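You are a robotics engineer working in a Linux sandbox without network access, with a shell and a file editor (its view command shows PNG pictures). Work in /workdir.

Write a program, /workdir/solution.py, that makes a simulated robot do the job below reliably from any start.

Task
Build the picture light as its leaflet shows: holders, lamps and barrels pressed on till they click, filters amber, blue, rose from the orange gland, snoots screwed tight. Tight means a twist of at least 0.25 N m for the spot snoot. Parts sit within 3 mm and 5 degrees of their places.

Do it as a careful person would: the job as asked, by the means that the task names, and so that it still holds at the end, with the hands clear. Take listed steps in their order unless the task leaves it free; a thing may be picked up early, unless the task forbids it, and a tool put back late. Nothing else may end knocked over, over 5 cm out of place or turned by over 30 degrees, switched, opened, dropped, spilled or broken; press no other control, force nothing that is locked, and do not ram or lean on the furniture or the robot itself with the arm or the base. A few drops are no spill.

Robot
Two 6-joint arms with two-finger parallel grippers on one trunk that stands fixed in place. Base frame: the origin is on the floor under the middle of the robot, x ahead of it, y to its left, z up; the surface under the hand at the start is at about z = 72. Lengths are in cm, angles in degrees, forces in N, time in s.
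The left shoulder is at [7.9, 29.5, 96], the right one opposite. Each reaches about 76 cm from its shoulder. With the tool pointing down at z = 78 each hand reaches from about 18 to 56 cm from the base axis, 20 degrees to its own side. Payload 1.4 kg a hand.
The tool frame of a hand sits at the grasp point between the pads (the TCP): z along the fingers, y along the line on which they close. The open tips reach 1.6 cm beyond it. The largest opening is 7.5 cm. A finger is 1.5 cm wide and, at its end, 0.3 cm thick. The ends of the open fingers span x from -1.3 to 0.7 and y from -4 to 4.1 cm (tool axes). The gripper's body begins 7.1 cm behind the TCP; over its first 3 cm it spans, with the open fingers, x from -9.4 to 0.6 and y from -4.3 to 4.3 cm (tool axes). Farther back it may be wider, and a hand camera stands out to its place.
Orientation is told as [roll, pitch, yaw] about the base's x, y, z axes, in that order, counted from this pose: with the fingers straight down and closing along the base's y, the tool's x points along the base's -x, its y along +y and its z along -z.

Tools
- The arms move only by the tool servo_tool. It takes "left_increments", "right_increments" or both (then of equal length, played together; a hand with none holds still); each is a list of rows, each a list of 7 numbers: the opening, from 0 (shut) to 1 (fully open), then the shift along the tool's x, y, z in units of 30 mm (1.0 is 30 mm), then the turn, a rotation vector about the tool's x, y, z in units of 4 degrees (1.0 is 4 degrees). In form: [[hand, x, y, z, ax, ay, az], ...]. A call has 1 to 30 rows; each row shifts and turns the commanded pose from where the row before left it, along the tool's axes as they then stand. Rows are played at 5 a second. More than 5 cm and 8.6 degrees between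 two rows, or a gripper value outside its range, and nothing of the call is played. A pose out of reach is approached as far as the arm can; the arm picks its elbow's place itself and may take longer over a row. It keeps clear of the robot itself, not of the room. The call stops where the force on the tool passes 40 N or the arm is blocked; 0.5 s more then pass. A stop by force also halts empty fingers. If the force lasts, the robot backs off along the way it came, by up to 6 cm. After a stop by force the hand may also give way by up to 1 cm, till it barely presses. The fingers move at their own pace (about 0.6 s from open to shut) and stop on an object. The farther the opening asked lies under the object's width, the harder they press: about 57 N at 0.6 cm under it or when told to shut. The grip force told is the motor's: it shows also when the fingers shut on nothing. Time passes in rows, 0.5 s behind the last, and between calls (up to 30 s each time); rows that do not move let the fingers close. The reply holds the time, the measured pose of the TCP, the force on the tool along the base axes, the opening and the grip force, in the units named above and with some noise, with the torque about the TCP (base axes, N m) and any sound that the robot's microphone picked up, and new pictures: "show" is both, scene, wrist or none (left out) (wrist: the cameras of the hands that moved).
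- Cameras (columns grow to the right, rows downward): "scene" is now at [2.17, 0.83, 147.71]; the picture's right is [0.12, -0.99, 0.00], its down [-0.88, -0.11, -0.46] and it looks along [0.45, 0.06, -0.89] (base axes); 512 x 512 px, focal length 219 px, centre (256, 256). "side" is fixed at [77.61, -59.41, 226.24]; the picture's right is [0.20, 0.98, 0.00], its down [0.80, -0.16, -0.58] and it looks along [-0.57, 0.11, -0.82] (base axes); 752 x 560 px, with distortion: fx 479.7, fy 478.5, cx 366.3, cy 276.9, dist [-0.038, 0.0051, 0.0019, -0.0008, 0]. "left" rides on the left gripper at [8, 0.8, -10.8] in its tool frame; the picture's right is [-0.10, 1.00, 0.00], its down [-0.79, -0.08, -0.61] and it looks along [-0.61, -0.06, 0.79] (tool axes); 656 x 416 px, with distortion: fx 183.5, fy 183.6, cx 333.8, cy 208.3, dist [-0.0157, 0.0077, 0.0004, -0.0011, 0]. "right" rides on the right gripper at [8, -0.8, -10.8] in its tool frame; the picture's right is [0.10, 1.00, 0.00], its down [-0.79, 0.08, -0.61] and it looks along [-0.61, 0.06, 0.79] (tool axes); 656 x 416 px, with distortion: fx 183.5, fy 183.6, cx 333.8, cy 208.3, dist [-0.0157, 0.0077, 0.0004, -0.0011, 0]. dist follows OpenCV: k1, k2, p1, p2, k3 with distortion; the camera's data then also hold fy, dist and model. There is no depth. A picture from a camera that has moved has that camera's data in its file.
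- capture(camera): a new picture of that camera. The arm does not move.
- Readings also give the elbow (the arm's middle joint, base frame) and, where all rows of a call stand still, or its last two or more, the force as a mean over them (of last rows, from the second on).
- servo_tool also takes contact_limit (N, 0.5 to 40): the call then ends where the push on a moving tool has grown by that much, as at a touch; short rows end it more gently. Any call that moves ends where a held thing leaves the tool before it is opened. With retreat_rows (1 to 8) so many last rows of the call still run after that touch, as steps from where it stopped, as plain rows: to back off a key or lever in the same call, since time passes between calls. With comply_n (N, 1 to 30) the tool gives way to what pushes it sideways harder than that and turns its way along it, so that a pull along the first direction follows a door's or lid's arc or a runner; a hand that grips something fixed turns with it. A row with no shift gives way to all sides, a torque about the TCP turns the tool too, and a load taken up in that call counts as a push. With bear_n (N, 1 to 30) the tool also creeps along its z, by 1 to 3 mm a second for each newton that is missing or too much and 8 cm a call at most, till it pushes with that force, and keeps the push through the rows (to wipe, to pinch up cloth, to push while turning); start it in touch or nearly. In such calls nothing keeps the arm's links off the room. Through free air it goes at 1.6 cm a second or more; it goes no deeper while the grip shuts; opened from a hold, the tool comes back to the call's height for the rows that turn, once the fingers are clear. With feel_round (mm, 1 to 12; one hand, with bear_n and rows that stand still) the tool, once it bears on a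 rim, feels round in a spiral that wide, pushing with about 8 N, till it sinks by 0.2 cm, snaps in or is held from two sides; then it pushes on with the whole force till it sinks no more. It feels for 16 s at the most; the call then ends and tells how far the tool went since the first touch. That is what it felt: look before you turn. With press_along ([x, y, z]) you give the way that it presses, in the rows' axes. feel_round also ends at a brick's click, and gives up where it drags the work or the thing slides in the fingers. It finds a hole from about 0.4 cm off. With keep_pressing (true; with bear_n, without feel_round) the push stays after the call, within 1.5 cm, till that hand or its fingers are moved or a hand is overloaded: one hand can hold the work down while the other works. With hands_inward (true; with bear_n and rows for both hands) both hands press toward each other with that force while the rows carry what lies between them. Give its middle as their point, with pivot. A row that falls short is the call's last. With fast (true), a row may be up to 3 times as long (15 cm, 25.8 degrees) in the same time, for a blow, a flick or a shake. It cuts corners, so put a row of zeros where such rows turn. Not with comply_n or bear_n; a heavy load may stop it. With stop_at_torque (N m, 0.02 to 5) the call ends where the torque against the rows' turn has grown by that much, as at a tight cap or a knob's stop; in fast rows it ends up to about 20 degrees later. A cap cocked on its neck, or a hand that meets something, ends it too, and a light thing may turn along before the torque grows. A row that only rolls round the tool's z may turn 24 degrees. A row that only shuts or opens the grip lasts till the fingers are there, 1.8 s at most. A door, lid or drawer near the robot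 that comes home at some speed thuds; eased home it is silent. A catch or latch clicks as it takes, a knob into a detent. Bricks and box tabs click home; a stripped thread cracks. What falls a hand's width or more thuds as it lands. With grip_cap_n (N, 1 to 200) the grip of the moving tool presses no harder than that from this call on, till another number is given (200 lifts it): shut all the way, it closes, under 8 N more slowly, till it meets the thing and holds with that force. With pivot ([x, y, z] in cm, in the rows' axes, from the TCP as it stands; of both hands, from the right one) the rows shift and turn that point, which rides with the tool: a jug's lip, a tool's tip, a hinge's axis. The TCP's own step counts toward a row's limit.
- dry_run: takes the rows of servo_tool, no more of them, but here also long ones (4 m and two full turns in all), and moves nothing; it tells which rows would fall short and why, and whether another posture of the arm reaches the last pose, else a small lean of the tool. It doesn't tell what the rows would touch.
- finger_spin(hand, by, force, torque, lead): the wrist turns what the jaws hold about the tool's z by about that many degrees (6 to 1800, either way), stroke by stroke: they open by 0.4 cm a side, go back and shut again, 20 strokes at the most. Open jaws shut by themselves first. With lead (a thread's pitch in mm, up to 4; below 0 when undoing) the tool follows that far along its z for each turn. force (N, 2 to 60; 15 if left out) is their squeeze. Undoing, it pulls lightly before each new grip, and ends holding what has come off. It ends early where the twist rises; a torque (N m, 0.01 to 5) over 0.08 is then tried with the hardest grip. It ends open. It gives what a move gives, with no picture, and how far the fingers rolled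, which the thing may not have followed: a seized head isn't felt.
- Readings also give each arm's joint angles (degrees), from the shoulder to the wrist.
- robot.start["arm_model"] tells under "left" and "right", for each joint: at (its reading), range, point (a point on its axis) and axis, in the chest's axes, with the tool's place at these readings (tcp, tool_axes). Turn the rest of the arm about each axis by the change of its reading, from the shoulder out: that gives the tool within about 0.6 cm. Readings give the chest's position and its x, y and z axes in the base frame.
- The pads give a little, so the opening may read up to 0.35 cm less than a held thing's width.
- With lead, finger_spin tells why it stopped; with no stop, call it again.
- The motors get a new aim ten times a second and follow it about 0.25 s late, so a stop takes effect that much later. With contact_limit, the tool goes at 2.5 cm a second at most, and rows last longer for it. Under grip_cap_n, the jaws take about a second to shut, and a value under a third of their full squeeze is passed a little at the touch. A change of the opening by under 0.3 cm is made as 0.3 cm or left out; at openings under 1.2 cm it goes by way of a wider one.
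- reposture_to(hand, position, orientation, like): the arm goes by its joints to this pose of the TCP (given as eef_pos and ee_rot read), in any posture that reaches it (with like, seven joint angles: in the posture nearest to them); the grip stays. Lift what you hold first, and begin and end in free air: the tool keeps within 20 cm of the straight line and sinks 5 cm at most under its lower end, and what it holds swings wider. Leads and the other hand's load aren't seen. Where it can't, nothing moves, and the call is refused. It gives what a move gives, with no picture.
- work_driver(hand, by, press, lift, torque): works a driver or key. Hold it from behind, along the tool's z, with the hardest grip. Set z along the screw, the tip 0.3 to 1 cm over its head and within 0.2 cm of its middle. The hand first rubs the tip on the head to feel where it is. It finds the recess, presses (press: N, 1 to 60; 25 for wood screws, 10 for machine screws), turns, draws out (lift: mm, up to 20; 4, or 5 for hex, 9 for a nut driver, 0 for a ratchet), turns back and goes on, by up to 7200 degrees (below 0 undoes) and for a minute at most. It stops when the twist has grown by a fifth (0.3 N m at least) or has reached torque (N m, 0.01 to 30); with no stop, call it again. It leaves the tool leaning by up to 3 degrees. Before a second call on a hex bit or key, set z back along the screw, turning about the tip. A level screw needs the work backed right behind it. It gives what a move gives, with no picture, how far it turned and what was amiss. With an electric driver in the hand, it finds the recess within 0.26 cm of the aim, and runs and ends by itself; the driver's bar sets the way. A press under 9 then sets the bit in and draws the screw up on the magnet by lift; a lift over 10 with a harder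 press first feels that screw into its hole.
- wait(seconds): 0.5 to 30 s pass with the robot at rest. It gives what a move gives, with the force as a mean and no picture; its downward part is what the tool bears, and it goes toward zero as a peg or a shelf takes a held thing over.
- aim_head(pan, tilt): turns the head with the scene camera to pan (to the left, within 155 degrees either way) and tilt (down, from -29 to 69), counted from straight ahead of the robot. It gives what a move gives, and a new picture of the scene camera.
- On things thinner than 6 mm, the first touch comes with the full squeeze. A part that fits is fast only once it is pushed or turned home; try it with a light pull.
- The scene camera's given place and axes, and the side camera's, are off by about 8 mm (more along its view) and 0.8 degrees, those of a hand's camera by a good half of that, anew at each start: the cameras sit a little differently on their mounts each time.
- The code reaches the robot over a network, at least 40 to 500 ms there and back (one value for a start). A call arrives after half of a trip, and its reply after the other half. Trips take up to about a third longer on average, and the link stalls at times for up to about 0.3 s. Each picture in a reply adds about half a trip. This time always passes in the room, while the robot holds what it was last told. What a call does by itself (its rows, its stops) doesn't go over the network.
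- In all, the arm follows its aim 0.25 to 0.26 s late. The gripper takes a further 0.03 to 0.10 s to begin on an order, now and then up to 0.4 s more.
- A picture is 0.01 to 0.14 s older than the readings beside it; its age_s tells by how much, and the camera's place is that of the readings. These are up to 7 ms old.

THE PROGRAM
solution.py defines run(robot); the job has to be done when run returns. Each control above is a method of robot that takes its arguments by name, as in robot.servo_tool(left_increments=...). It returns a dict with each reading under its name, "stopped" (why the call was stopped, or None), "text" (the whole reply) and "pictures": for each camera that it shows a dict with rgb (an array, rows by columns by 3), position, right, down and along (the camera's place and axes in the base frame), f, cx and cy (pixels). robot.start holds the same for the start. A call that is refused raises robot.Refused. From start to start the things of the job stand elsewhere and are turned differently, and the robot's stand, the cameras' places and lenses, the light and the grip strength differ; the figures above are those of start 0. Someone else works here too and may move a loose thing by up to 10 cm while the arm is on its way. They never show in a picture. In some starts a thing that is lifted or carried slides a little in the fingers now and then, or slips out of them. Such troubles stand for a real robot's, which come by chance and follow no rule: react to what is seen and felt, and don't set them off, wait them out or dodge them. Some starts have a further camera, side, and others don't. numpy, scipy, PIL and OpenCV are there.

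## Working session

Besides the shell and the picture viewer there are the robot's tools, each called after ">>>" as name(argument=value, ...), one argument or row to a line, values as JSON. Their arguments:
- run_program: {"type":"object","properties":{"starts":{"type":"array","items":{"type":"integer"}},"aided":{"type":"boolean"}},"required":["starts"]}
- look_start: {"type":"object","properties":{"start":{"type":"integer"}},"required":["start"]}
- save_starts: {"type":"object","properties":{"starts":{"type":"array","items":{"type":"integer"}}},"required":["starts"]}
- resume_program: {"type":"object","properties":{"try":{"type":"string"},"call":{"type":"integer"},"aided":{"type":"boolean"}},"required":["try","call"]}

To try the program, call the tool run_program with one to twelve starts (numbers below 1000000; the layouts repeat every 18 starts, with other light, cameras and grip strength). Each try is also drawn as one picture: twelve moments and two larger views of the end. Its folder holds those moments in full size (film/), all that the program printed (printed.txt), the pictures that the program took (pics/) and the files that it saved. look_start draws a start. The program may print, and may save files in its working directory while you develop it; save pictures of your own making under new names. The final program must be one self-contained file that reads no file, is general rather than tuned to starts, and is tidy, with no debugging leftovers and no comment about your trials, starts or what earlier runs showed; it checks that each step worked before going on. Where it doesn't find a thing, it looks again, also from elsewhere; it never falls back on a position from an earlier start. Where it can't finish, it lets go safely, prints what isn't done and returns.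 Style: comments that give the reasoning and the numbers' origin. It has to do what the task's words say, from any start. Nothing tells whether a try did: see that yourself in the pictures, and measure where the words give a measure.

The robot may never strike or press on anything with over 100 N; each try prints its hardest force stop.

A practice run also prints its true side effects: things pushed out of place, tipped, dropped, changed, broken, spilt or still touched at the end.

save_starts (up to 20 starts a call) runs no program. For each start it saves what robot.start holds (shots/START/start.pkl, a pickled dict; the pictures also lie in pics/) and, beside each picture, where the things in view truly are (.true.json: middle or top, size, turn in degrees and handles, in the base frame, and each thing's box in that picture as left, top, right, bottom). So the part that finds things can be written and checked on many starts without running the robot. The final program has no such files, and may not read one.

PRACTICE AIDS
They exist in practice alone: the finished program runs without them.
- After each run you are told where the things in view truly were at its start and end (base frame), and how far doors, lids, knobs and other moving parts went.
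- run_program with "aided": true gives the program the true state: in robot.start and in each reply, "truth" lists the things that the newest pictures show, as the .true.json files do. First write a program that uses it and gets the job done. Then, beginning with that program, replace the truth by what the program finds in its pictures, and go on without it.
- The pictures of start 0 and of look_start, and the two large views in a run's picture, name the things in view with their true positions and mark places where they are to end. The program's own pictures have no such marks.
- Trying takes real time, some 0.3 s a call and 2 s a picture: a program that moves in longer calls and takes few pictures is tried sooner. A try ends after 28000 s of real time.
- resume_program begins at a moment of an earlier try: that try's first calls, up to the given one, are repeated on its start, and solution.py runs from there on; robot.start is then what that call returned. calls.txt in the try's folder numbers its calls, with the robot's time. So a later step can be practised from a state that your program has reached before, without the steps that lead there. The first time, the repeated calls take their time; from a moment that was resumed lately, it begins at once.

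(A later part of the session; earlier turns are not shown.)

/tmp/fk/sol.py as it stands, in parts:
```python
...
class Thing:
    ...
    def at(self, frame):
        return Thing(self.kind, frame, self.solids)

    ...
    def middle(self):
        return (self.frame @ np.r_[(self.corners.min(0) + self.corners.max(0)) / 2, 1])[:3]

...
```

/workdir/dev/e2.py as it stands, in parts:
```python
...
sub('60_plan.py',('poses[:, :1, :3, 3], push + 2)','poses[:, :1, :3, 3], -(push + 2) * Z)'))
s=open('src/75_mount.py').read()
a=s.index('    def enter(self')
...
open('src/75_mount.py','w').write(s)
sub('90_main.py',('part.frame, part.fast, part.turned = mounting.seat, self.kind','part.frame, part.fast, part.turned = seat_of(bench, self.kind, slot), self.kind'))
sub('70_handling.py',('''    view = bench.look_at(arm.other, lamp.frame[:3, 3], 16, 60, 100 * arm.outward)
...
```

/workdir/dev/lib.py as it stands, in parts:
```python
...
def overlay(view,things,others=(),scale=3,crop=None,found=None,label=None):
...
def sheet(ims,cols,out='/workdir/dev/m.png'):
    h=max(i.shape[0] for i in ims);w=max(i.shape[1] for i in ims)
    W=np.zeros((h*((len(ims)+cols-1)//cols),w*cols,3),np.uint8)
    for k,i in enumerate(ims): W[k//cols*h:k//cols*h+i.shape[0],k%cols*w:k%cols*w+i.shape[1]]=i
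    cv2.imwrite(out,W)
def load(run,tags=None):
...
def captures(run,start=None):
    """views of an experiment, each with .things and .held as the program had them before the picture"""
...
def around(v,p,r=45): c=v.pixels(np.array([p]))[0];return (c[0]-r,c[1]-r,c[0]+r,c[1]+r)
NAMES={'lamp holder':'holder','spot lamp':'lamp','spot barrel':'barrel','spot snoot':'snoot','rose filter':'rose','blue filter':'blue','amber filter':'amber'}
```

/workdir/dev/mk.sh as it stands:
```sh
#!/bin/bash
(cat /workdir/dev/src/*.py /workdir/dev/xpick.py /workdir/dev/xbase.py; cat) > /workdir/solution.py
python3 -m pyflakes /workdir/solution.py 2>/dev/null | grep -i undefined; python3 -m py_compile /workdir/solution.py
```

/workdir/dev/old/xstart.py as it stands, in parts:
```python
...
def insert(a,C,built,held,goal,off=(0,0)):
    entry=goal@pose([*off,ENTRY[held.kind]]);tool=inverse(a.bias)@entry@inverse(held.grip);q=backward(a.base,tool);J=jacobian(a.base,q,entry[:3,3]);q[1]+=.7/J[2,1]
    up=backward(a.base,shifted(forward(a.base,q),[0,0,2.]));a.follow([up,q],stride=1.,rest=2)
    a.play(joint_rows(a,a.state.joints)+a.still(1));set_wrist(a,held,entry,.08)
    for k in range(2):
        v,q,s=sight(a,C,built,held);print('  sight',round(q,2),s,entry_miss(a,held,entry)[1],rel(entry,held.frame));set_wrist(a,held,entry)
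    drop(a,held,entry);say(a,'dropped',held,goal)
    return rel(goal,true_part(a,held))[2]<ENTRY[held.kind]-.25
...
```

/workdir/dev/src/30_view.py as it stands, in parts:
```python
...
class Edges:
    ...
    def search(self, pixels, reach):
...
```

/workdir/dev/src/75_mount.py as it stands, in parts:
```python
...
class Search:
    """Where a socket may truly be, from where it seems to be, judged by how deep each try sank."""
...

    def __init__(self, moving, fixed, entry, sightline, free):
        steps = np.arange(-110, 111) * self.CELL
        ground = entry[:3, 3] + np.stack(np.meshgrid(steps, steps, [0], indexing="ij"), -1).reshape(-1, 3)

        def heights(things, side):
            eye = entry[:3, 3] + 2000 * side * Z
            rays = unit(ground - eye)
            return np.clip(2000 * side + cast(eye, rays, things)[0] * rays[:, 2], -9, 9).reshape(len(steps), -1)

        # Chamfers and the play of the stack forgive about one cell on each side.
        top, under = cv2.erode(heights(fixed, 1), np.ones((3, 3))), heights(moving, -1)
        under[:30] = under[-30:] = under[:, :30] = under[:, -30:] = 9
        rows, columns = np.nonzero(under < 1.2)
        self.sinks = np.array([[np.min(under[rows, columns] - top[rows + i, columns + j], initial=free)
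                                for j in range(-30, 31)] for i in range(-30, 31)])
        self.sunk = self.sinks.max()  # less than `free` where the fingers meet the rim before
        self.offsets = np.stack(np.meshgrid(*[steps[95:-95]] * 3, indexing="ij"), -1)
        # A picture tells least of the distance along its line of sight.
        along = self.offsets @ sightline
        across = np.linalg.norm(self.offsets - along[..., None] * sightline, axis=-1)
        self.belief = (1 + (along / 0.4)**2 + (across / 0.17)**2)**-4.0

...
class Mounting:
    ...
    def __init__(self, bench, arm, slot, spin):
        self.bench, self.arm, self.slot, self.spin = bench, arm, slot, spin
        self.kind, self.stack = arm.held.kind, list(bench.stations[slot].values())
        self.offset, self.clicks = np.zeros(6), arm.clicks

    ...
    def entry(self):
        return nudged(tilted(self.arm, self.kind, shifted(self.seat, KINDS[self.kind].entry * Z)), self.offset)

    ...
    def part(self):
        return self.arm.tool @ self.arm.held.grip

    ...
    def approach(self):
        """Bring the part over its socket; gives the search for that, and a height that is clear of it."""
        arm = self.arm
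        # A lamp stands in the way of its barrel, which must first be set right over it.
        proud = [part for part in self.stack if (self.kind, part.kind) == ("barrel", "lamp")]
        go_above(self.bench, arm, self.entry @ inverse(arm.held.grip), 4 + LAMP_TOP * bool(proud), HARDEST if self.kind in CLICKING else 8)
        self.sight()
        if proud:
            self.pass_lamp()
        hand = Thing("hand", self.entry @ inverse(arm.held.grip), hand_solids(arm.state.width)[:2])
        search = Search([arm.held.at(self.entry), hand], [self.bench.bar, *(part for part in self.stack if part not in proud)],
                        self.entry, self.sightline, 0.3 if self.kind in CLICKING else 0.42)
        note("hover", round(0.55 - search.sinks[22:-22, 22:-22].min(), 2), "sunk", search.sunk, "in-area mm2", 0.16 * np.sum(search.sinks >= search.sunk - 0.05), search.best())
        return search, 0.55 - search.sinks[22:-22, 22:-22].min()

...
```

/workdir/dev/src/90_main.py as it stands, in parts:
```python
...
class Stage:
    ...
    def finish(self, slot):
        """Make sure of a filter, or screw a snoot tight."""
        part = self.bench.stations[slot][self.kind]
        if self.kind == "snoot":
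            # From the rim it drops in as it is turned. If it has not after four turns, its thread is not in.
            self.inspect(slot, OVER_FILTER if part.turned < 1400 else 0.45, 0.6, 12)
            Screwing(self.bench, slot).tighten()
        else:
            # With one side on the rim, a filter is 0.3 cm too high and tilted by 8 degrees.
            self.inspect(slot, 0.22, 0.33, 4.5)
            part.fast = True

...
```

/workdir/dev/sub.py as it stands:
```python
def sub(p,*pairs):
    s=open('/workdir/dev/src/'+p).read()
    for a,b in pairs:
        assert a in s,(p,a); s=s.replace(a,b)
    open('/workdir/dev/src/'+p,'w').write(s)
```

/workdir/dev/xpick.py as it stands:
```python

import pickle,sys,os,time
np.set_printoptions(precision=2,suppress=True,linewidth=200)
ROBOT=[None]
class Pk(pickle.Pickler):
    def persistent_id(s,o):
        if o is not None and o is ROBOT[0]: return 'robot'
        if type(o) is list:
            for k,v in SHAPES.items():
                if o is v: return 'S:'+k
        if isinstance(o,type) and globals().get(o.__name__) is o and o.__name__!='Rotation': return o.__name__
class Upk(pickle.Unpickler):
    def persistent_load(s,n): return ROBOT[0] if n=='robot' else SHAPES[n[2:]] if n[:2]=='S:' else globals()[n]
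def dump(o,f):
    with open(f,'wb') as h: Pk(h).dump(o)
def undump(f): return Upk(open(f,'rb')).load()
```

```bash
cd /workdir; python3 - <<'E'
import sys;sys.path.insert(0,'dev')
from sub import sub
sub('75_mount.py',('''    def __init__(self, moving, fixed, entry, sightline, free):''','''    def __init__(self, part, fingers, fixed, sightline, free):'''),
('''        steps = np.arange(-110, 111) * self.CELL
        ground = entry[:3, 3] + np''','''        steps, entry = np.arange(-110, 111) * self.CELL, part.frame
        ground = entry[:3, 3] + np'''),
('''        # Chamfers and the play of the stack forgive about one cell on each side.
        top, under = cv2.erode(heights(fixed, 1), np.ones((3, 3))), heights(moving, -1)
        under[:30] = under[-30:] = under[:, :30] = under[:, -30:] = 9
        rows, columns = np.nonzero(under < 1.2)
        self.sinks = np.array([[np.min(under[rows, columns] - top[rows + i, columns + j], initial=free)
                                for j in range(-30, 31)] for i in range(-30, 31)])
        self.sunk = self.sinks.max()  # less than `free` where the fingers meet the rim before
''','''        def sinks(thing):
            under = heights([thing], -1)
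            under[:30] = under[-30:] = under[:, :30] = under[:, -30:] = 9
            rows, columns = np.nonzero(under < 1.2)
            return np.array([[np.min(under[rows, columns] - top[rows + i, columns + j], initial=free)
                              for j in range(-30, 31)] for i in range(-30, 31)])

        # Chamfers and the play of the stack forgive about one cell on each side.
        top = cv2.erode(heights(fixed, 1), np.ones((3, 3)))
        alone = sinks(part)
        # In its socket, the part sinks less than `free` where the fingers meet the rim before.
        self.sunk = min(alone.max(), max(sinks(fingers)[alone > alone.max() - 0.05].min(), 0.2))
        self.sinks = np.minimum(alone, self.sunk)
'''),
('''        search = Search([arm.held.at(self.entry), hand], [self.bench.bar, *(part for part in self.stack if part not in proud)],
                        self.entry, self.sightline,''','''        search = Search(arm.held.at(self.entry), hand, [self.bench.bar, *(part for part in self.stack if part not in proud)],
                        self.sightline,'''))
sub('90_main.py',('0.45, 0.6, 12)','0.45, 0.6, 16)'))
E
cat > dev/pecks.py <<'E'
import re,sys,glob
for f in sorted(glob.glob('/workdir/runs/%s_start*/out.txt'%sys.argv[1])):
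    o=[];cur=None
    for l in open(f):
        m=re.search(r'MOUNT (\w+) (\d) cost ([\d.]+)',l)
        if m: cur=[m[1][0] if m[1]!='blue' else 'B',0,0,None,''];o.append(cur)
        if 'FETCH' in l or 'plug' in l: cur=None
        if cur:
            cur[1]+='] peck' in l or 'snoot down' in l;cur[2]+='] unloaded' in l
            m=re.search(r'held .* lean (\S+)',l)
            if m: cur[3]=round(float(m[1]))
            if 'TROUBLE' in l: cur[4]='!'
    print(f.split('/')[-2][-3:],' '.join('%s%d/%d%s%s'%(c[0],c[1],c[2],c[4],'(%s)'%c[3] if c[1]>2 else '') for c in o))
E
python3 dev/pecks.py 043;  awk '/\[2[0-9][0-9] /,/\[349 /' runs/043_start81/out.txt | cut -c1-170 | grep -v "] bar\|] round\|] stack" | grep -A32 "MOUNT" | tail -42
```

```text
t72 h1/1 h1/1 h1/1 l1/1 l1/1 l1/1 b1/1 b1/1 b1/1 a1/0 B2/0 r1/0 s1/0 s1/0 s1/0
t73 h1/1 h2/1 h1/1 l1/1 l1/1 l1/1 b1/1 b1/1 b1/1 a16/0!(30) a7/0(30) B5/0(16) r1/0!
t74 h1/1 h1/1 h1/1 l1/1 l2/1 l6/1(45) b1/1 b1/1 b1/1 a1/0 B3/0(26) r1/0!
t75 h1/1 h1/1 h1/1 l1/1 l2/1 l2/1 b1/1 b1/1 b1/1 a4/0(18) B1/0 r4/0!(5)
t76 h3/2(4) h1/1 h4/2(34) l1/1 l1/1 l2/1 b1/1 b1/1 b1/1 a2/0 B1/0 r0/0! r7/0(15) s6/0!(43) s1/0 s1/0 s1/0
t77 h1/1 h1/1 h1/1 l1/1 l1/1 l5/2(35) b1/1 b1/1 b1/1 a1/0 B1/0 r2/0 s1/0 s1/0 s1/0
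t78 h1/1 h3/3(34) h1/1 l2/1 l2/1
t79 h2/2 h1/1 h5/2(34) l2/2 l2/1 l4/1(38) b1/1 b1/1 b1/1 a1/0 B16/0!(36) B16/0!(38) B2/0 r6/0(23) s1/0 s1/0 s1/0
t80 h1/1 h1/1 h1/1 l3/1(6) l1/1
t81 h4/4(23) h16/8!(46) h1/1 h1/1 l1/1 l5/2(28)
t82 h1/1 h3/3(23) h1/1 l2/1 l1/1 l9/2(33) b0/0! b0/0!
t83 h8/5(3) h1/1 h1/1 l1/1 l2/2 l1/1 b1/1 b1/1 b1/1 a1/0 B1/0 r1/0 s1/0 s1/0 s1/0
```

```bash
cd /workdir; grep -n "MOUNT holder" runs/043_start81/out.txt; awk '/MOUNT holder/{n++} n==2' runs/043_start81/out.txt | cut -c1-170 | grep -v "] round" | head -50; echo;  awk '/MOUNT snoot/{n++} n==1' runs/043_start76/out.txt | cut -c1-150 | grep -v "] round" | head -36
```

```text
41:[145 300s] MOUNT holder 2 cost 0.3 spin 0
75:[193 392s] MOUNT holder 1 cost 1.0 spin 180
155:[350 681s] MOUNT holder 0 cost 3.5 spin 180
217:[432 878s] MOUNT holder 1 cost 1.0 spin 180
[193 392s] MOUNT holder 1 cost 1.0 spin 180
[197 399s] held holder [0.77 0.75] lean 34.1 moved [ 0.   -0.    0.01]
[197 399s] bar 0.92
[197 399s] hover 0.67 sunk 0.3 in-area mm2 4.0 [ 0.  0. -0.]
[201 406s] held holder [0.77 0.72] lean 34.1 moved [-0.01  0.   -0.  ]
[201 406s] bar 0.93
[206 416s] peck 0 aim [ 0.  0. -0.] reached [-2.19  0.75  0.7 ] chance 0.05 holder[54.3, 0.7, 78.9] y-90 t3
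[213 430s] peck 1 aim [ 0.4   0.4  -0.09] reached [-1.53  0.04  0.4 ] chance 0.12 holder[54.4, 0.6, 78.9] y-91 t2
[214 432s] straight [ 0.27  0.12 -0.  ] [-0.15 -0.16  1.08] [-6.27 -2.57  5.91]
[215 434s] press 14 [-0.33 -0.33  0.84] [-0.21  0.59 12.02] False
[216 436s] unloaded [-0.01 -0.16  1.23] [-0.4   0.14  3.04]
[222 448s] peck 2 aim [ 0.8   1.2  -0.27] reached [-0.92  0.54  0.48] chance 0.14 holder[54.5, 0.6, 78.8] y-91 t2
[223 450s] straight [ 0.47  0.07 -0.  ] [-0.16  0.03  1.08] [-5.83 -3.28  5.65]
[224 452s] press 14 [-0.37 -0.07  0.85] [ 1.57  1.12 13.62] False
[225 454s] unloaded [-0.07  0.12  1.23] [-0.15 -0.36  3.76]
[227 456s] held holder [0.73 0.7 ] lean 34.3 moved [0.02 0.   0.01]
[227 456s] bar 0.97
[232 466s] peck 3 aim [ 0.8   1.6  -0.26] reached [ 0.56  2.38 -1.27] chance 0.12 holder[54.5, 0.9, 78.7] y-89 t2
[233 469s] straight [ 0.27 -0.02  0.  ] [-0.01  0.09  0.9 ] [-6.7  -2.93  6.25]
[234 470s] press 14 [-0.24 -0.01  0.7 ] [-1.4  -0.35 12.14] False
[235 473s]   | servo_tool stopped in row 5 (right hand): the arm was blocked; the commanded pose is now the measured one
[237 475s] press 22 [0.06 0.16 1.06] [2.7 0.7 2.3] False
[238 478s]   | servo_tool stopped in row 10 (right hand): the arm was blocked; the commanded pose is now the measured one
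[240 480s] press 28 [0.01 0.24 1.05] [2.6 0.9 1.6] False
[241 483s]   | servo_tool stopped in row 9 (right hand): the arm was blocked; the commanded pose is now the measured one
[243 485s] press 33 [0.07 0.17 1.05] [-1.9 -0.8  0.8] False
[244 487s]   | servo_tool stopped in row 8 (right hand): the arm was blocked; the commanded pose is now the measured one
[246 489s] press 38 [0.01 0.25 1.05] [-1.6  0.8 -0.3] False
[247 491s]   | servo_tool stopped in row 8 (right hand): the arm was blocked; the commanded pose is now the measured one
[249 494s] press 44 [0.08 0.17 1.02] [-3.2 -2.  -0.3] False
[249 494s] unloaded [0.08 0.17 1.02] [-3.2 -2.  -0.3]
[252 500s] peck 4 aim [ 0.8   0.4  -0.57] reached [ 0.23  0.82 -0.06] chance 0.17 holder[54.6, 0.7, 78.8] y-91 t1
[253 502s] straight [ 0.26  0.17 -0.  ] [-0.1   0.05  0.98] [-6.14 -3.59  6.23]
[254 504s] press 14 [-0.19 -0.18  0.76] [ 2.37  1.64 14.48] False
[255 506s]   | servo_tool stopped in row 5 (right hand): the arm was blocked; the commanded pose is now the measured one
[257 508s] press 22 [0.1  0.03 1.1 ] [2.5 1.6 1.1] False
[258 512s]   | servo_tool stopped in row 10 (right hand): the arm was blocked; the commanded pose is now the measured one
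[260 514s] press 28 [0.02 0.13 1.06] [-3.6 -1.2  0.4] False
[261 516s]   | servo_tool stopped in row 10 (right hand): the arm was blocked; the commanded pose is now the measured one
[263 518s] press 33 [0.11 0.09 1.07] [3.6 2.5 2. ] False
[264 521s]   | servo_tool stopped in row 9 (right hand): the arm was blocked; the commanded pose is now the measured one
[266 523s] press 38 [0.06 0.13 1.07] [-3.4 -2.1 -0.9] False
[267 525s]   | servo_tool stopped in row 8 (right hand): the arm was blocked; the commanded pose is now the measured one
[269 527s] press 44 [0.51 0.62 0.68] [0.2 0.6 0.1] False
[269 527s] unloaded [0.51 0.62 0.68] [0.2 0.6 0.1]
[273 535s] peck 5 aim [ 0.4  -0.8  -0.54] reached [ 0.15 -0.46  0.56] chance 0.12 holder[54.4, 0.4, 79.0] y-93 t9
[274 538s] straight [-0.44 -0.28  0.  ] [-0.09  0.01  1.1 ] [-5.77 -3.7   5.74]
[275 540s] press 14 [-0.28 -0.09  0.9 ] [ 2.41  0.04 14.7 ] False
[276 542s] unloaded [-0.07  0.12  1.24] [ 0.83 -0.45  3.89]
[278 544s] held holder [0.44 0.55 0.4  0.2  0.13 0.19 0.62 0.36 0.15 0.21 0.16 0.1 ] lean 47.0 moved [ 0.74 -0.09 -0.79]

[857 1510s] MOUNT snoot 0 cost 0.8 spin 150
[861 1516s] held snoot [0.8  0.96] lean 36.7 moved [ 0.09 -0.14  0.06]
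[861 1516s] bar 0.97
[861 1516s] stack 0.96 [-0.45 -0.23  0.1 ] [ 0.02 -0.08  0.01]
[861 1516s] hover 1.67 sunk 0.42 in-area mm2 5.92 [0. 0. 0.]
[863 1520s] held snoot [1.01 0.93] lean 36.5 moved [0.01 0.01 0.02]
[863 1520s] bar 0.98
[863 1520s] stack 0.86 [-0.04  0.37 -1.12] [-0.05 -0.06  0.02]
[866 1525s] snoot down [ 0.47 -0.06  1.64] 1.64(1.6 t3 b1)
[868 1532s] straight [ 0.05 -0.27  0.  ] [0.23 0.03 1.6 ] [ 3.5  -2.01  5.09]
[868 1532s] snoot 1.60(1.7 t1 b1)
[869 1536s] snoot 1.63(1.6 t1 b1)
[870 1540s] snoot 1.65(1.6 t1 b1)
[871 1545s] snoot end 1.67(1.7 t1 b1)
[873 1547s] held snoot [0.67 0.96] lean 40.1 moved [ 0.04 -0.   -0.09]
[873 1547s] bar 0.99
[873 1547s] stack 0.69 [ 0.88  0.51 -0.07] [-0.08  0.04  0.01]
[875 1551s] snoot down [ 0.42 -0.03  1.53] 1.53(1.4 t9 b0)
[877 1558s] straight [ 0.33 -0.31  0.  ] [0.23 0.06 1.59] [ 3.31 -1.99  5.15]
[877 1558s] snoot 1.59(1.6 t1 b1)
[878 1563s] snoot 1.64(1.6 t0 b1)
[879 1567s] snoot 1.65(1.6 t0 b1)
[880 1572s] snoot end 1.68(1.7 t1 b1)
[882 1574s] held snoot [0.98 0.95] lean 41.0 moved [0.01 0.02 0.  ]
[882 1574s] bar 0.97
[882 1574s] stack 0.71 [ 1.28  0.46 -0.39] [-0.08  0.08  0.01]
[884 1578s] snoot down [ 0.63 -0.21  1.61] 1.61(1.5 t6 b1)
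[886 1585s] straight [ 0.09 -0.27  0.  ] [ 0.38 -0.15  1.6 ] [ 3.85 -1.86  5.1 ]
[886 1585s] snoot 1.60(1.6 t1 b1)
[887 1589s] snoot 1.63(1.6 t1 b1)
[888 1593s] snoot 1.64(1.6 t1 b1)
[889 1598s] snoot end 1.65(1.6 t1 b1)
[891 1600s] held snoot [0.99 0.95] lean 41.9 moved [-0.   -0.03 -0.01]
[891 1600s] bar 1.0
[891 1600s] stack 0.69 [1.22 1.32 0.3 ] [-0.17  0.09  0.02]
[893 1604s] snoot down [ 0.74 -0.04  1.75] 1.75(1.6 t4 b1)
```

```bash
cd /workdir; awk '/MOUNT snoot/{n++} n==2' runs/043_start76/out.txt | cut -c1-150 | grep -v "] round" | head -16; grep -h "snoot down" runs/043_start{72,77,79,83}/out.txt; cat > dev/t4.py <<'E'
from lib import *
ims=[]
V=captures('043_start76')
for c in (857,861,863,873,882,891,900,909):
    v=min(V,key=lambda v:abs(v.i-c));t=v.held
    ims.append(overlay(v,[],scale=3,crop=around(v,t.middle,60)))
    print(v.i,[(x['name'][-6:],np.round(x['centre'],2).tolist(),x.get('tilt')) for x in v.entry['rep']['truth'] if x['name'] in NAMES and np.hypot(*(np.array(x['centre'][:2])-t.middle[:2]))<3])
sheet(ims,4)
E
cd dev; OMP_NUM_THREADS=1 python3 t4.py
```

```text
[919 1686s] MOUNT snoot 2 cost 2.2 spin 120
[923 1689s] held snoot [0.94 0.95] lean 45.2 moved [ 0.05  0.01 -0.01]
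[923 1689s] bar 1.0
[923 1689s] stack 0.69 [ 1.48  0.17 -0.21] [0.02 0.19 0.02]
[923 1689s] hover 1.62 sunk 0.42 in-area mm2 5.76 [0. 0. 0.]
[925 1692s] held snoot [0.76 0.7 ] lean 45.2 moved [0.01 0.   0.01]
[925 1692s] bar 1.0
[925 1692s] stack 0.83 [1.32 0.33 0.2 ] [0.01 0.2  0.02]
[929 1699s] snoot down [ 0.27 -0.18  1.5 ] 1.50(1.6 t4 b0)
[931 1706s] straight [ 0.08  0.04 -0.  ] [0.15 0.02 1.59] [ 3.48 -3.32  5.93]
[931 1706s] snoot 1.59(1.7 t3 b1)
[932 1710s] snoot 1.59(1.7 t3 b1)
[933 1714s] snoot 1.57(1.7 t3 b1)
[934 1719s] snoot end 0.82(0.9 t1 b2)
[947 1739s] INSPECT snoot 0.78 [-0.23 -0.06  0.33] 5.9 3  snoot[44.7, -5.3, 86.1] y-172 t10 barrel[45.2, -5.6, 82.1] y62 t2
[947 1739s] sweep 4.0 right 45 60 -60
[857 1853s] snoot down [-0.06 -0.09  0.94] 0.94(1.0 t5 b1)
[950 2125s] snoot down [ 0.2  -0.16  1.38] 1.38(1.4 t5 b1)
[1075 2463s] snoot down [ 0.03 -0.18  1.04] 1.04(1.1 t6 b0)
[571 1216s] snoot down [ 0.05 -0.24  1.4 ] 1.40(1.3 t5 b1)
[666 1506s] snoot down [ 0.13 -0.1   1.37] 1.37(1.4 t5 b0)
[759 1783s] snoot down [ 0.15 -0.18  1.43] 1.43(1.4 t6 b0)
[853 1466s] snoot down [ 0.03 -0.03  1.06] 1.06(1.1 t6 b1)
[944 1699s] snoot down [ 0.04 -0.11  1.31] 1.31(1.3 t6 b0)
[1042 1957s] snoot down [0.04 0.09 1.01] 1.01(1.0 t6 b0)
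[595 1152s] snoot down [-0.05 -0.    0.49] 0.49(0.5 t7 b1)
[685 1402s] snoot down [0.06 0.03 1.34] 1.34(1.2 t6 b2)
[825 1733s] snoot down [0.22 0.01 1.23] 1.23(1.4 t5 b1)
857 [(' snoot', [28.0, 45.9, 78.6], 17)]
861 [('filter', [44.9, 16.5, 84.7], 1), ('holder', [45.0, 16.4, 77.6], 0), ('t lamp', [45.0, 16.4, 81.4], 0), ('barrel', [45.0, 16.4, 82.1], 1), (' snoot', [45.2, 16.0, 89.7], 9)]
863 [('filter', [44.9, 16.5, 84.7], 1), ('holder', [45.0, 16.4, 77.6], 0), ('t lamp', [45.0, 16.4, 81.4], 0), ('barrel', [45.0, 16.4, 82.1], 1), (' snoot', [45.0, 16.3, 87.4], 3)]
873 [('filter', [44.8, 16.4, 84.7], 1), ('holder', [45.0, 16.4, 77.6], 0), ('t lamp', [45.0, 16.4, 81.5], 0), ('barrel', [44.9, 16.4, 82.1], 1), (' snoot', [45.9, 15.8, 87.8], 5)]
882 [('filter', [44.8, 16.4, 84.7], 1), ('holder', [45.0, 16.4, 77.6], 1), ('t lamp', [44.9, 16.4, 81.5], 1), ('barrel', [44.9, 16.4, 82.1], 1), (' snoot', [46.2, 15.9, 87.9], 4)]
891 [('filter', [44.8, 16.4, 84.7], 1), ('holder', [45.0, 16.4, 77.6], 1), ('t lamp', [44.9, 16.4, 81.5], 1), ('barrel', [44.9, 16.4, 82.1], 1), (' snoot', [45.7, 16.0, 87.7], 4)]
900 [('filter', [44.9, 16.4, 84.7], 1), ('holder', [45.0, 16.4, 77.6], 1), ('t lamp', [44.9, 16.4, 81.5], 1), ('barrel', [44.9, 16.4, 82.1], 1), (' snoot', [45.7, 15.9, 87.6], 3)]
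910 [('holder', [45.0, 16.4, 77.6], 1), (' snoot', [46.3, 15.9, 87.7], 3)]
```

View /workdir/dev/m.png

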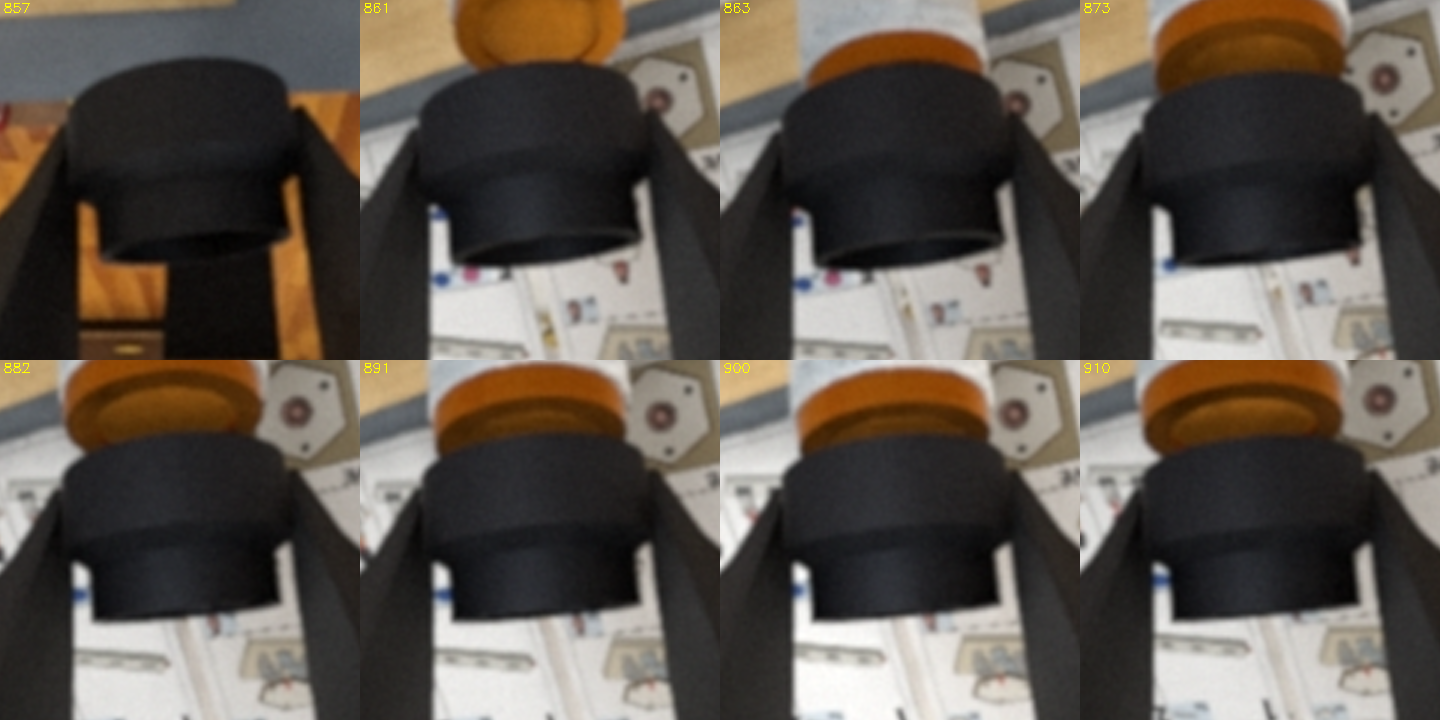

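```bash
cd /workdir; awk '/MOUNT holder/{n++} n==1' runs/043_start81/out.txt | cut -c1-170 | grep "peck\|press\|held" | head -22; echo; awk '/MOUNT holder/{n++} n==4' runs/043_start81/out.txt | cut -c1-170 | grep "peck\|press\|held" | head -8;echo; awk '/MOUNT holder/{n++} n==1' runs/043_start83/out.txt | cut -c1-170 | grep "peck\|press\|held" | head -24; python3 - <<'E'
import pickle
for r in (81,83):
    L=pickle.load(open(f'/workdir/runs/043_start{r}/log.pkl','rb'));T=[e['rep']['truth'] for e in L[:470] if e['rep'].get('truth')]
    for k in (3,len(T)//2,len(T)-12,len(T)-8): print(r,[(t['name'][-6:],t['centre'],t['yaw']) for t in T[k] if t['name'] in('ceiling bar','lamp holder') and (77.4<t['centre'][2]<77.9 or 'bar' in t['name'])])
E
```

```text
[149 306s] held holder [0.89 0.82] lean 22.7 moved [-0.02 -0.03  0.01]
[152 312s] held holder [0.84 0.77] lean 22.7 moved [ 0.  0. -0.]
[157 322s] peck 0 aim [ 0.  0. -0.] reached [-0.28 -0.52  0.79] chance 0.18 holder[54.0, -10.1, 78.8] y88 t2
[159 326s] press 14 [-0.15 -0.08  1.  ] [ 1.38  1.19 13.29] False
[164 336s] peck 1 aim [ 0.8   0.4  -0.02] reached [ 1.71  0.42 -0.31] chance 0.2 holder[54.1, -10.0, 78.7] y88 t3
[166 340s] press 14 [0.01 0.1  1.02] [ 2.37  0.75 13.59] False
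[171 350s] peck 2 aim [-0.4   0.4  -0.23] reached [0.18 0.23 0.97] chance 0.1 holder[54.0, -10.0, 78.9] y87 t3
[173 355s] press 14 [-0.16 -0.04  0.97] [-2.71 -1.87 11.92] False
[176 359s] held holder [0.81 0.74] lean 22.9 moved [ 0.01 -0.01 -0.01]
[179 365s] peck 3 aim [ 2.  -0.8 -0.1] reached [ 1.89 -0.28 -0.85] chance 0.18 holder[54.2, -10.1, 78.6] y89 t2
[181 370s] press 14 [ 0.04 -0.12  0.41] [ 0.94  0.74 10.89] False
[182 371s] press 22 [-0.18 -0.27 -0.23] [ 0.82  0.43 17.85] True
[193 392s] held holder [0.81 0.8 ] lean 34.2 moved [-0.24  0.06  0.18]

[436 883s] held holder [1.04 0.96] lean 34.8 moved [-0.02  0.    0.04]
[441 892s] held holder [1.   0.94] lean 34.7 moved [-0.01 -0.    0.01]
[445 900s] peck 0 aim [0. 0. 0.] reached [ 0.27 -0.1  -0.58] chance 0.19 holder[54.5, 1.1, 78.6] y88 t3
[447 905s] press 14 [-0.34  0.14  0.4 ] [ 1.29 -0.59 12.1 ] False
[450 909s] press 22 [-0.01 -0.02  0.16] [ 3.1 -1.5  1.6] True
[460 933s] held lamp [0.89 0.82] lean 34.9 moved [ 0.13 -0.01 -0.09]
[471 960s] held lamp [0.75 0.77] lean 32.2 moved [-0.12 -0.02  0.1 ]
[474 965s] held lamp [0.92 0.86] lean 32.0 moved [-0.    0.02  0.01]

[103 196s] held holder [0.98 0.89] lean 3.7 moved [-0.03  0.   -0.01]
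[109 207s] held holder [1.   0.91] lean 3.7 moved [0.   0.01 0.  ]
[111 211s] peck 0 aim [0. 0. 0.] reached [ 0.5  -0.07 -0.  ] chance 0.21 holder[44.2, -14.2, 78.7] y-86 t4
[113 215s] press 14 [ 0.07 -0.08  1.05] [-1.99 -0.57 11.41] False
[120 228s] peck 1 aim [ 0.4   0.4  -0.33] reached [1.04 1.05 0.21] chance 0.1 holder[44.3, -14.2, 78.8] y-86 t4
[122 232s] press 14 [0.12 0.11 1.07] [ 0.19 -0.1  12.27] False
[127 242s] peck 2 aim [-0.4 -0.4 -0.1] reached [ 0.28  0.84 -0.02] chance 0.13 holder[44.2, -14.2, 78.8] y-87 t4
[129 246s] press 14 [0.05 0.03 1.05] [-1.06 -0.26 12.01] False
[132 250s] held holder [0.97 0.91] lean 3.4 moved [-0.03  0.01 -0.02]
[137 260s] peck 3 aim [-0.8  -0.4  -0.17] reached [-0.41  1.64  0.6 ] chance 0.04 holder[44.2, -14.2, 78.8] y-85 t4
[143 271s] peck 4 aim [-0.8  -0.8  -0.03] reached [ 0.61 -0.76  0.62] chance 0.13 holder[44.2, -14.3, 78.8] y-86 t4
[145 275s] press 14 [ 0.05 -0.08  1.12] [-1.47 -0.6  11.66] False
[152 288s] peck 5 aim [-1.6  -0.4  -0.04] reached [-3.63 -1.24  1.61] chance 0.0 holder[43.9, -14.3, 78.8] y-88 t3
[155 292s] held holder [1.01 0.94] lean 3.1 moved [-0.02  0.   -0.02]
[160 301s] peck 6 aim [-1.2  -0.4   0.21] reached [-2.64  0.45  0.8 ] chance 0.09 holder[44.0, -14.3, 78.8] y-84 t3
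[166 312s] peck 7 aim [-1.2  -0.8   0.18] reached [-1.22  0.51 -1.03] chance 0.22 holder[44.1, -14.3, 78.6] y-89 t3
[168 316s] press 14 [-0.1   0.    0.54] [-0.5   0.31 10.6 ] False
[169 318s] press 22 [-0.14 -0.01  0.12] [ 0.42  0.57 16.43] False
[170 320s] press 28 [-0.19 -0.02 -0.21] [-0.75 -0.28 21.58] True
[181 341s] held holder [0.87 0.79] lean 3.6 moved [-0.16 -0.04  0.02]
81 [('ng bar', [54.6, 1.8, 74.5], -92.0)]
81 [('ng bar', [54.7, 1.8, 74.5], -92.0), ('holder', [54.3, -10.1, 77.7], 89.0)]
81 [('ng bar', [54.6, 1.8, 74.5], -92.0), ('holder', [54.7, 0.9, 77.6], 88.0), ('holder', [55.0, 11.9, 77.7], -91.0), ('holder', [54.3, -10.1, 77.6], 89.0)]
81 [('ng bar', [54.6, 1.8, 74.5], -92.0), ('holder', [54.7, 0.9, 77.6], 88.0), ('holder', [55.0, 11.9, 77.7], -91.0), ('holder', [54.3, -10.1, 77.6], 89.0)]
83 [('ng bar', [43.9, -2.3, 74.5], -88.0)]
83 [('ng bar', [43.9, -2.3, 74.5], -88.0), ('holder', [44.0, -3.2, 77.6], 92.0), ('holder', [44.3, -14.2, 77.6], -89.0)]
83 [('ng bar', [43.9, -2.3, 74.5], -88.0), ('holder', [43.6, 7.8, 77.6], 92.0), ('holder', [43.9, -3.2, 77.6], 92.0), ('holder', [44.3, -14.2, 77.6], -89.0)]
83 [('ng bar', [43.9, -2.3, 74.5], -88.0), ('holder', [43.6, 7.8, 77.6], 92.0), ('holder', [43.9, -3.2, 77.6], 92.0), ('holder', [44.3, -14.2, 77.6], -89.0)]
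```

```bash
cd /workdir; wc -l dev/src/*; cat dev/go.sh; ls dev; ls runs | tail -20
```

```text
    13 dev/src/00_head.py
   148 dev/src/10_kin.py
   137 dev/src/20_solids.py
    49 dev/src/25_shapes.py
    40 dev/src/27_hand.py
   173 dev/src/30_view.py
    63 dev/src/32_fit.py
    62 dev/src/40_arm.py
   174 dev/src/45_motion.py
   104 dev/src/48_travel.py
   134 dev/src/50_calib.py
    75 dev/src/55_bench.py
   253 dev/src/60_plan.py
   236 dev/src/70_handling.py
   292 dev/src/75_mount.py
   112 dev/src/77_screw.py
    54 dev/src/80_survey.py
   312 dev/src/82_find.py
   246 dev/src/90_main.py
  2677 total
#!/bin/bash
# go.sh [upto] [resume]
(cat /workdir/dev/xdo.py; echo "RESUME=${2:-None}"; echo "def main(robot,B,S): job(robot,B,S,${1:-7})") | /workdir/dev/mk.sh
allfake.sh
alltruth.pkl
alltruth.py
ba.pkl
ba.py
cloud.npy
col1.py
col2.py
det.py
e1.py
e2.py
edges_all.pkl
fake0.py
fake1.py
fitarm.py
free_all.pkl
geo1.pkl
geo1.py
go.sh
hist.py
insp.py
insp2.py
kin.py
lagfit.py
lay.py
lay2.py
lib.py
m.png
m2.png
main_survey.py
mk.sh
mont.py
off.py
old
ortho.py
pecks.py
plugs.pk
plugs2.pk
probe.pkl
probe2.pkl
rose1.py
scenes0.png
scenes1.png
sfm.py
shapes_fit.py
src
stiff.py
sub.py
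sum.sh
t1.py
t2.py
t21.py
t22.py
t23.py
t24.py
t25.py
t26.py
t27.py
t3.py
t30.py
t31.py
t32.py
t33.py
t34.py
t35.py
t36.py
t37.py
t38.py
t39.py
t4.py
t40.py
t41.py
t42.py
t43.py
t44.py
t45.py
t46.py
t47.py
t48.py
t49.py
t50.py
t51.py
t52.py
t53.py
t54.py
t55.py
t56.py
t57.py
t58.py
tagm.py
tracks.pkl
trunk0.pkl
trunk1.pkl
trunk2.pkl
undef.py
xbase.py
xdo.py
xpick.py
xs.py
041_start58
041_start65
041_start67
041_start69
042_start58
042_start65
042_start67
042_start69
043_start72
043_start73
043_start74
043_start75
043_start76
043_start77
043_start78
043_start79
043_start80
043_start81
043_start82
043_start83
```

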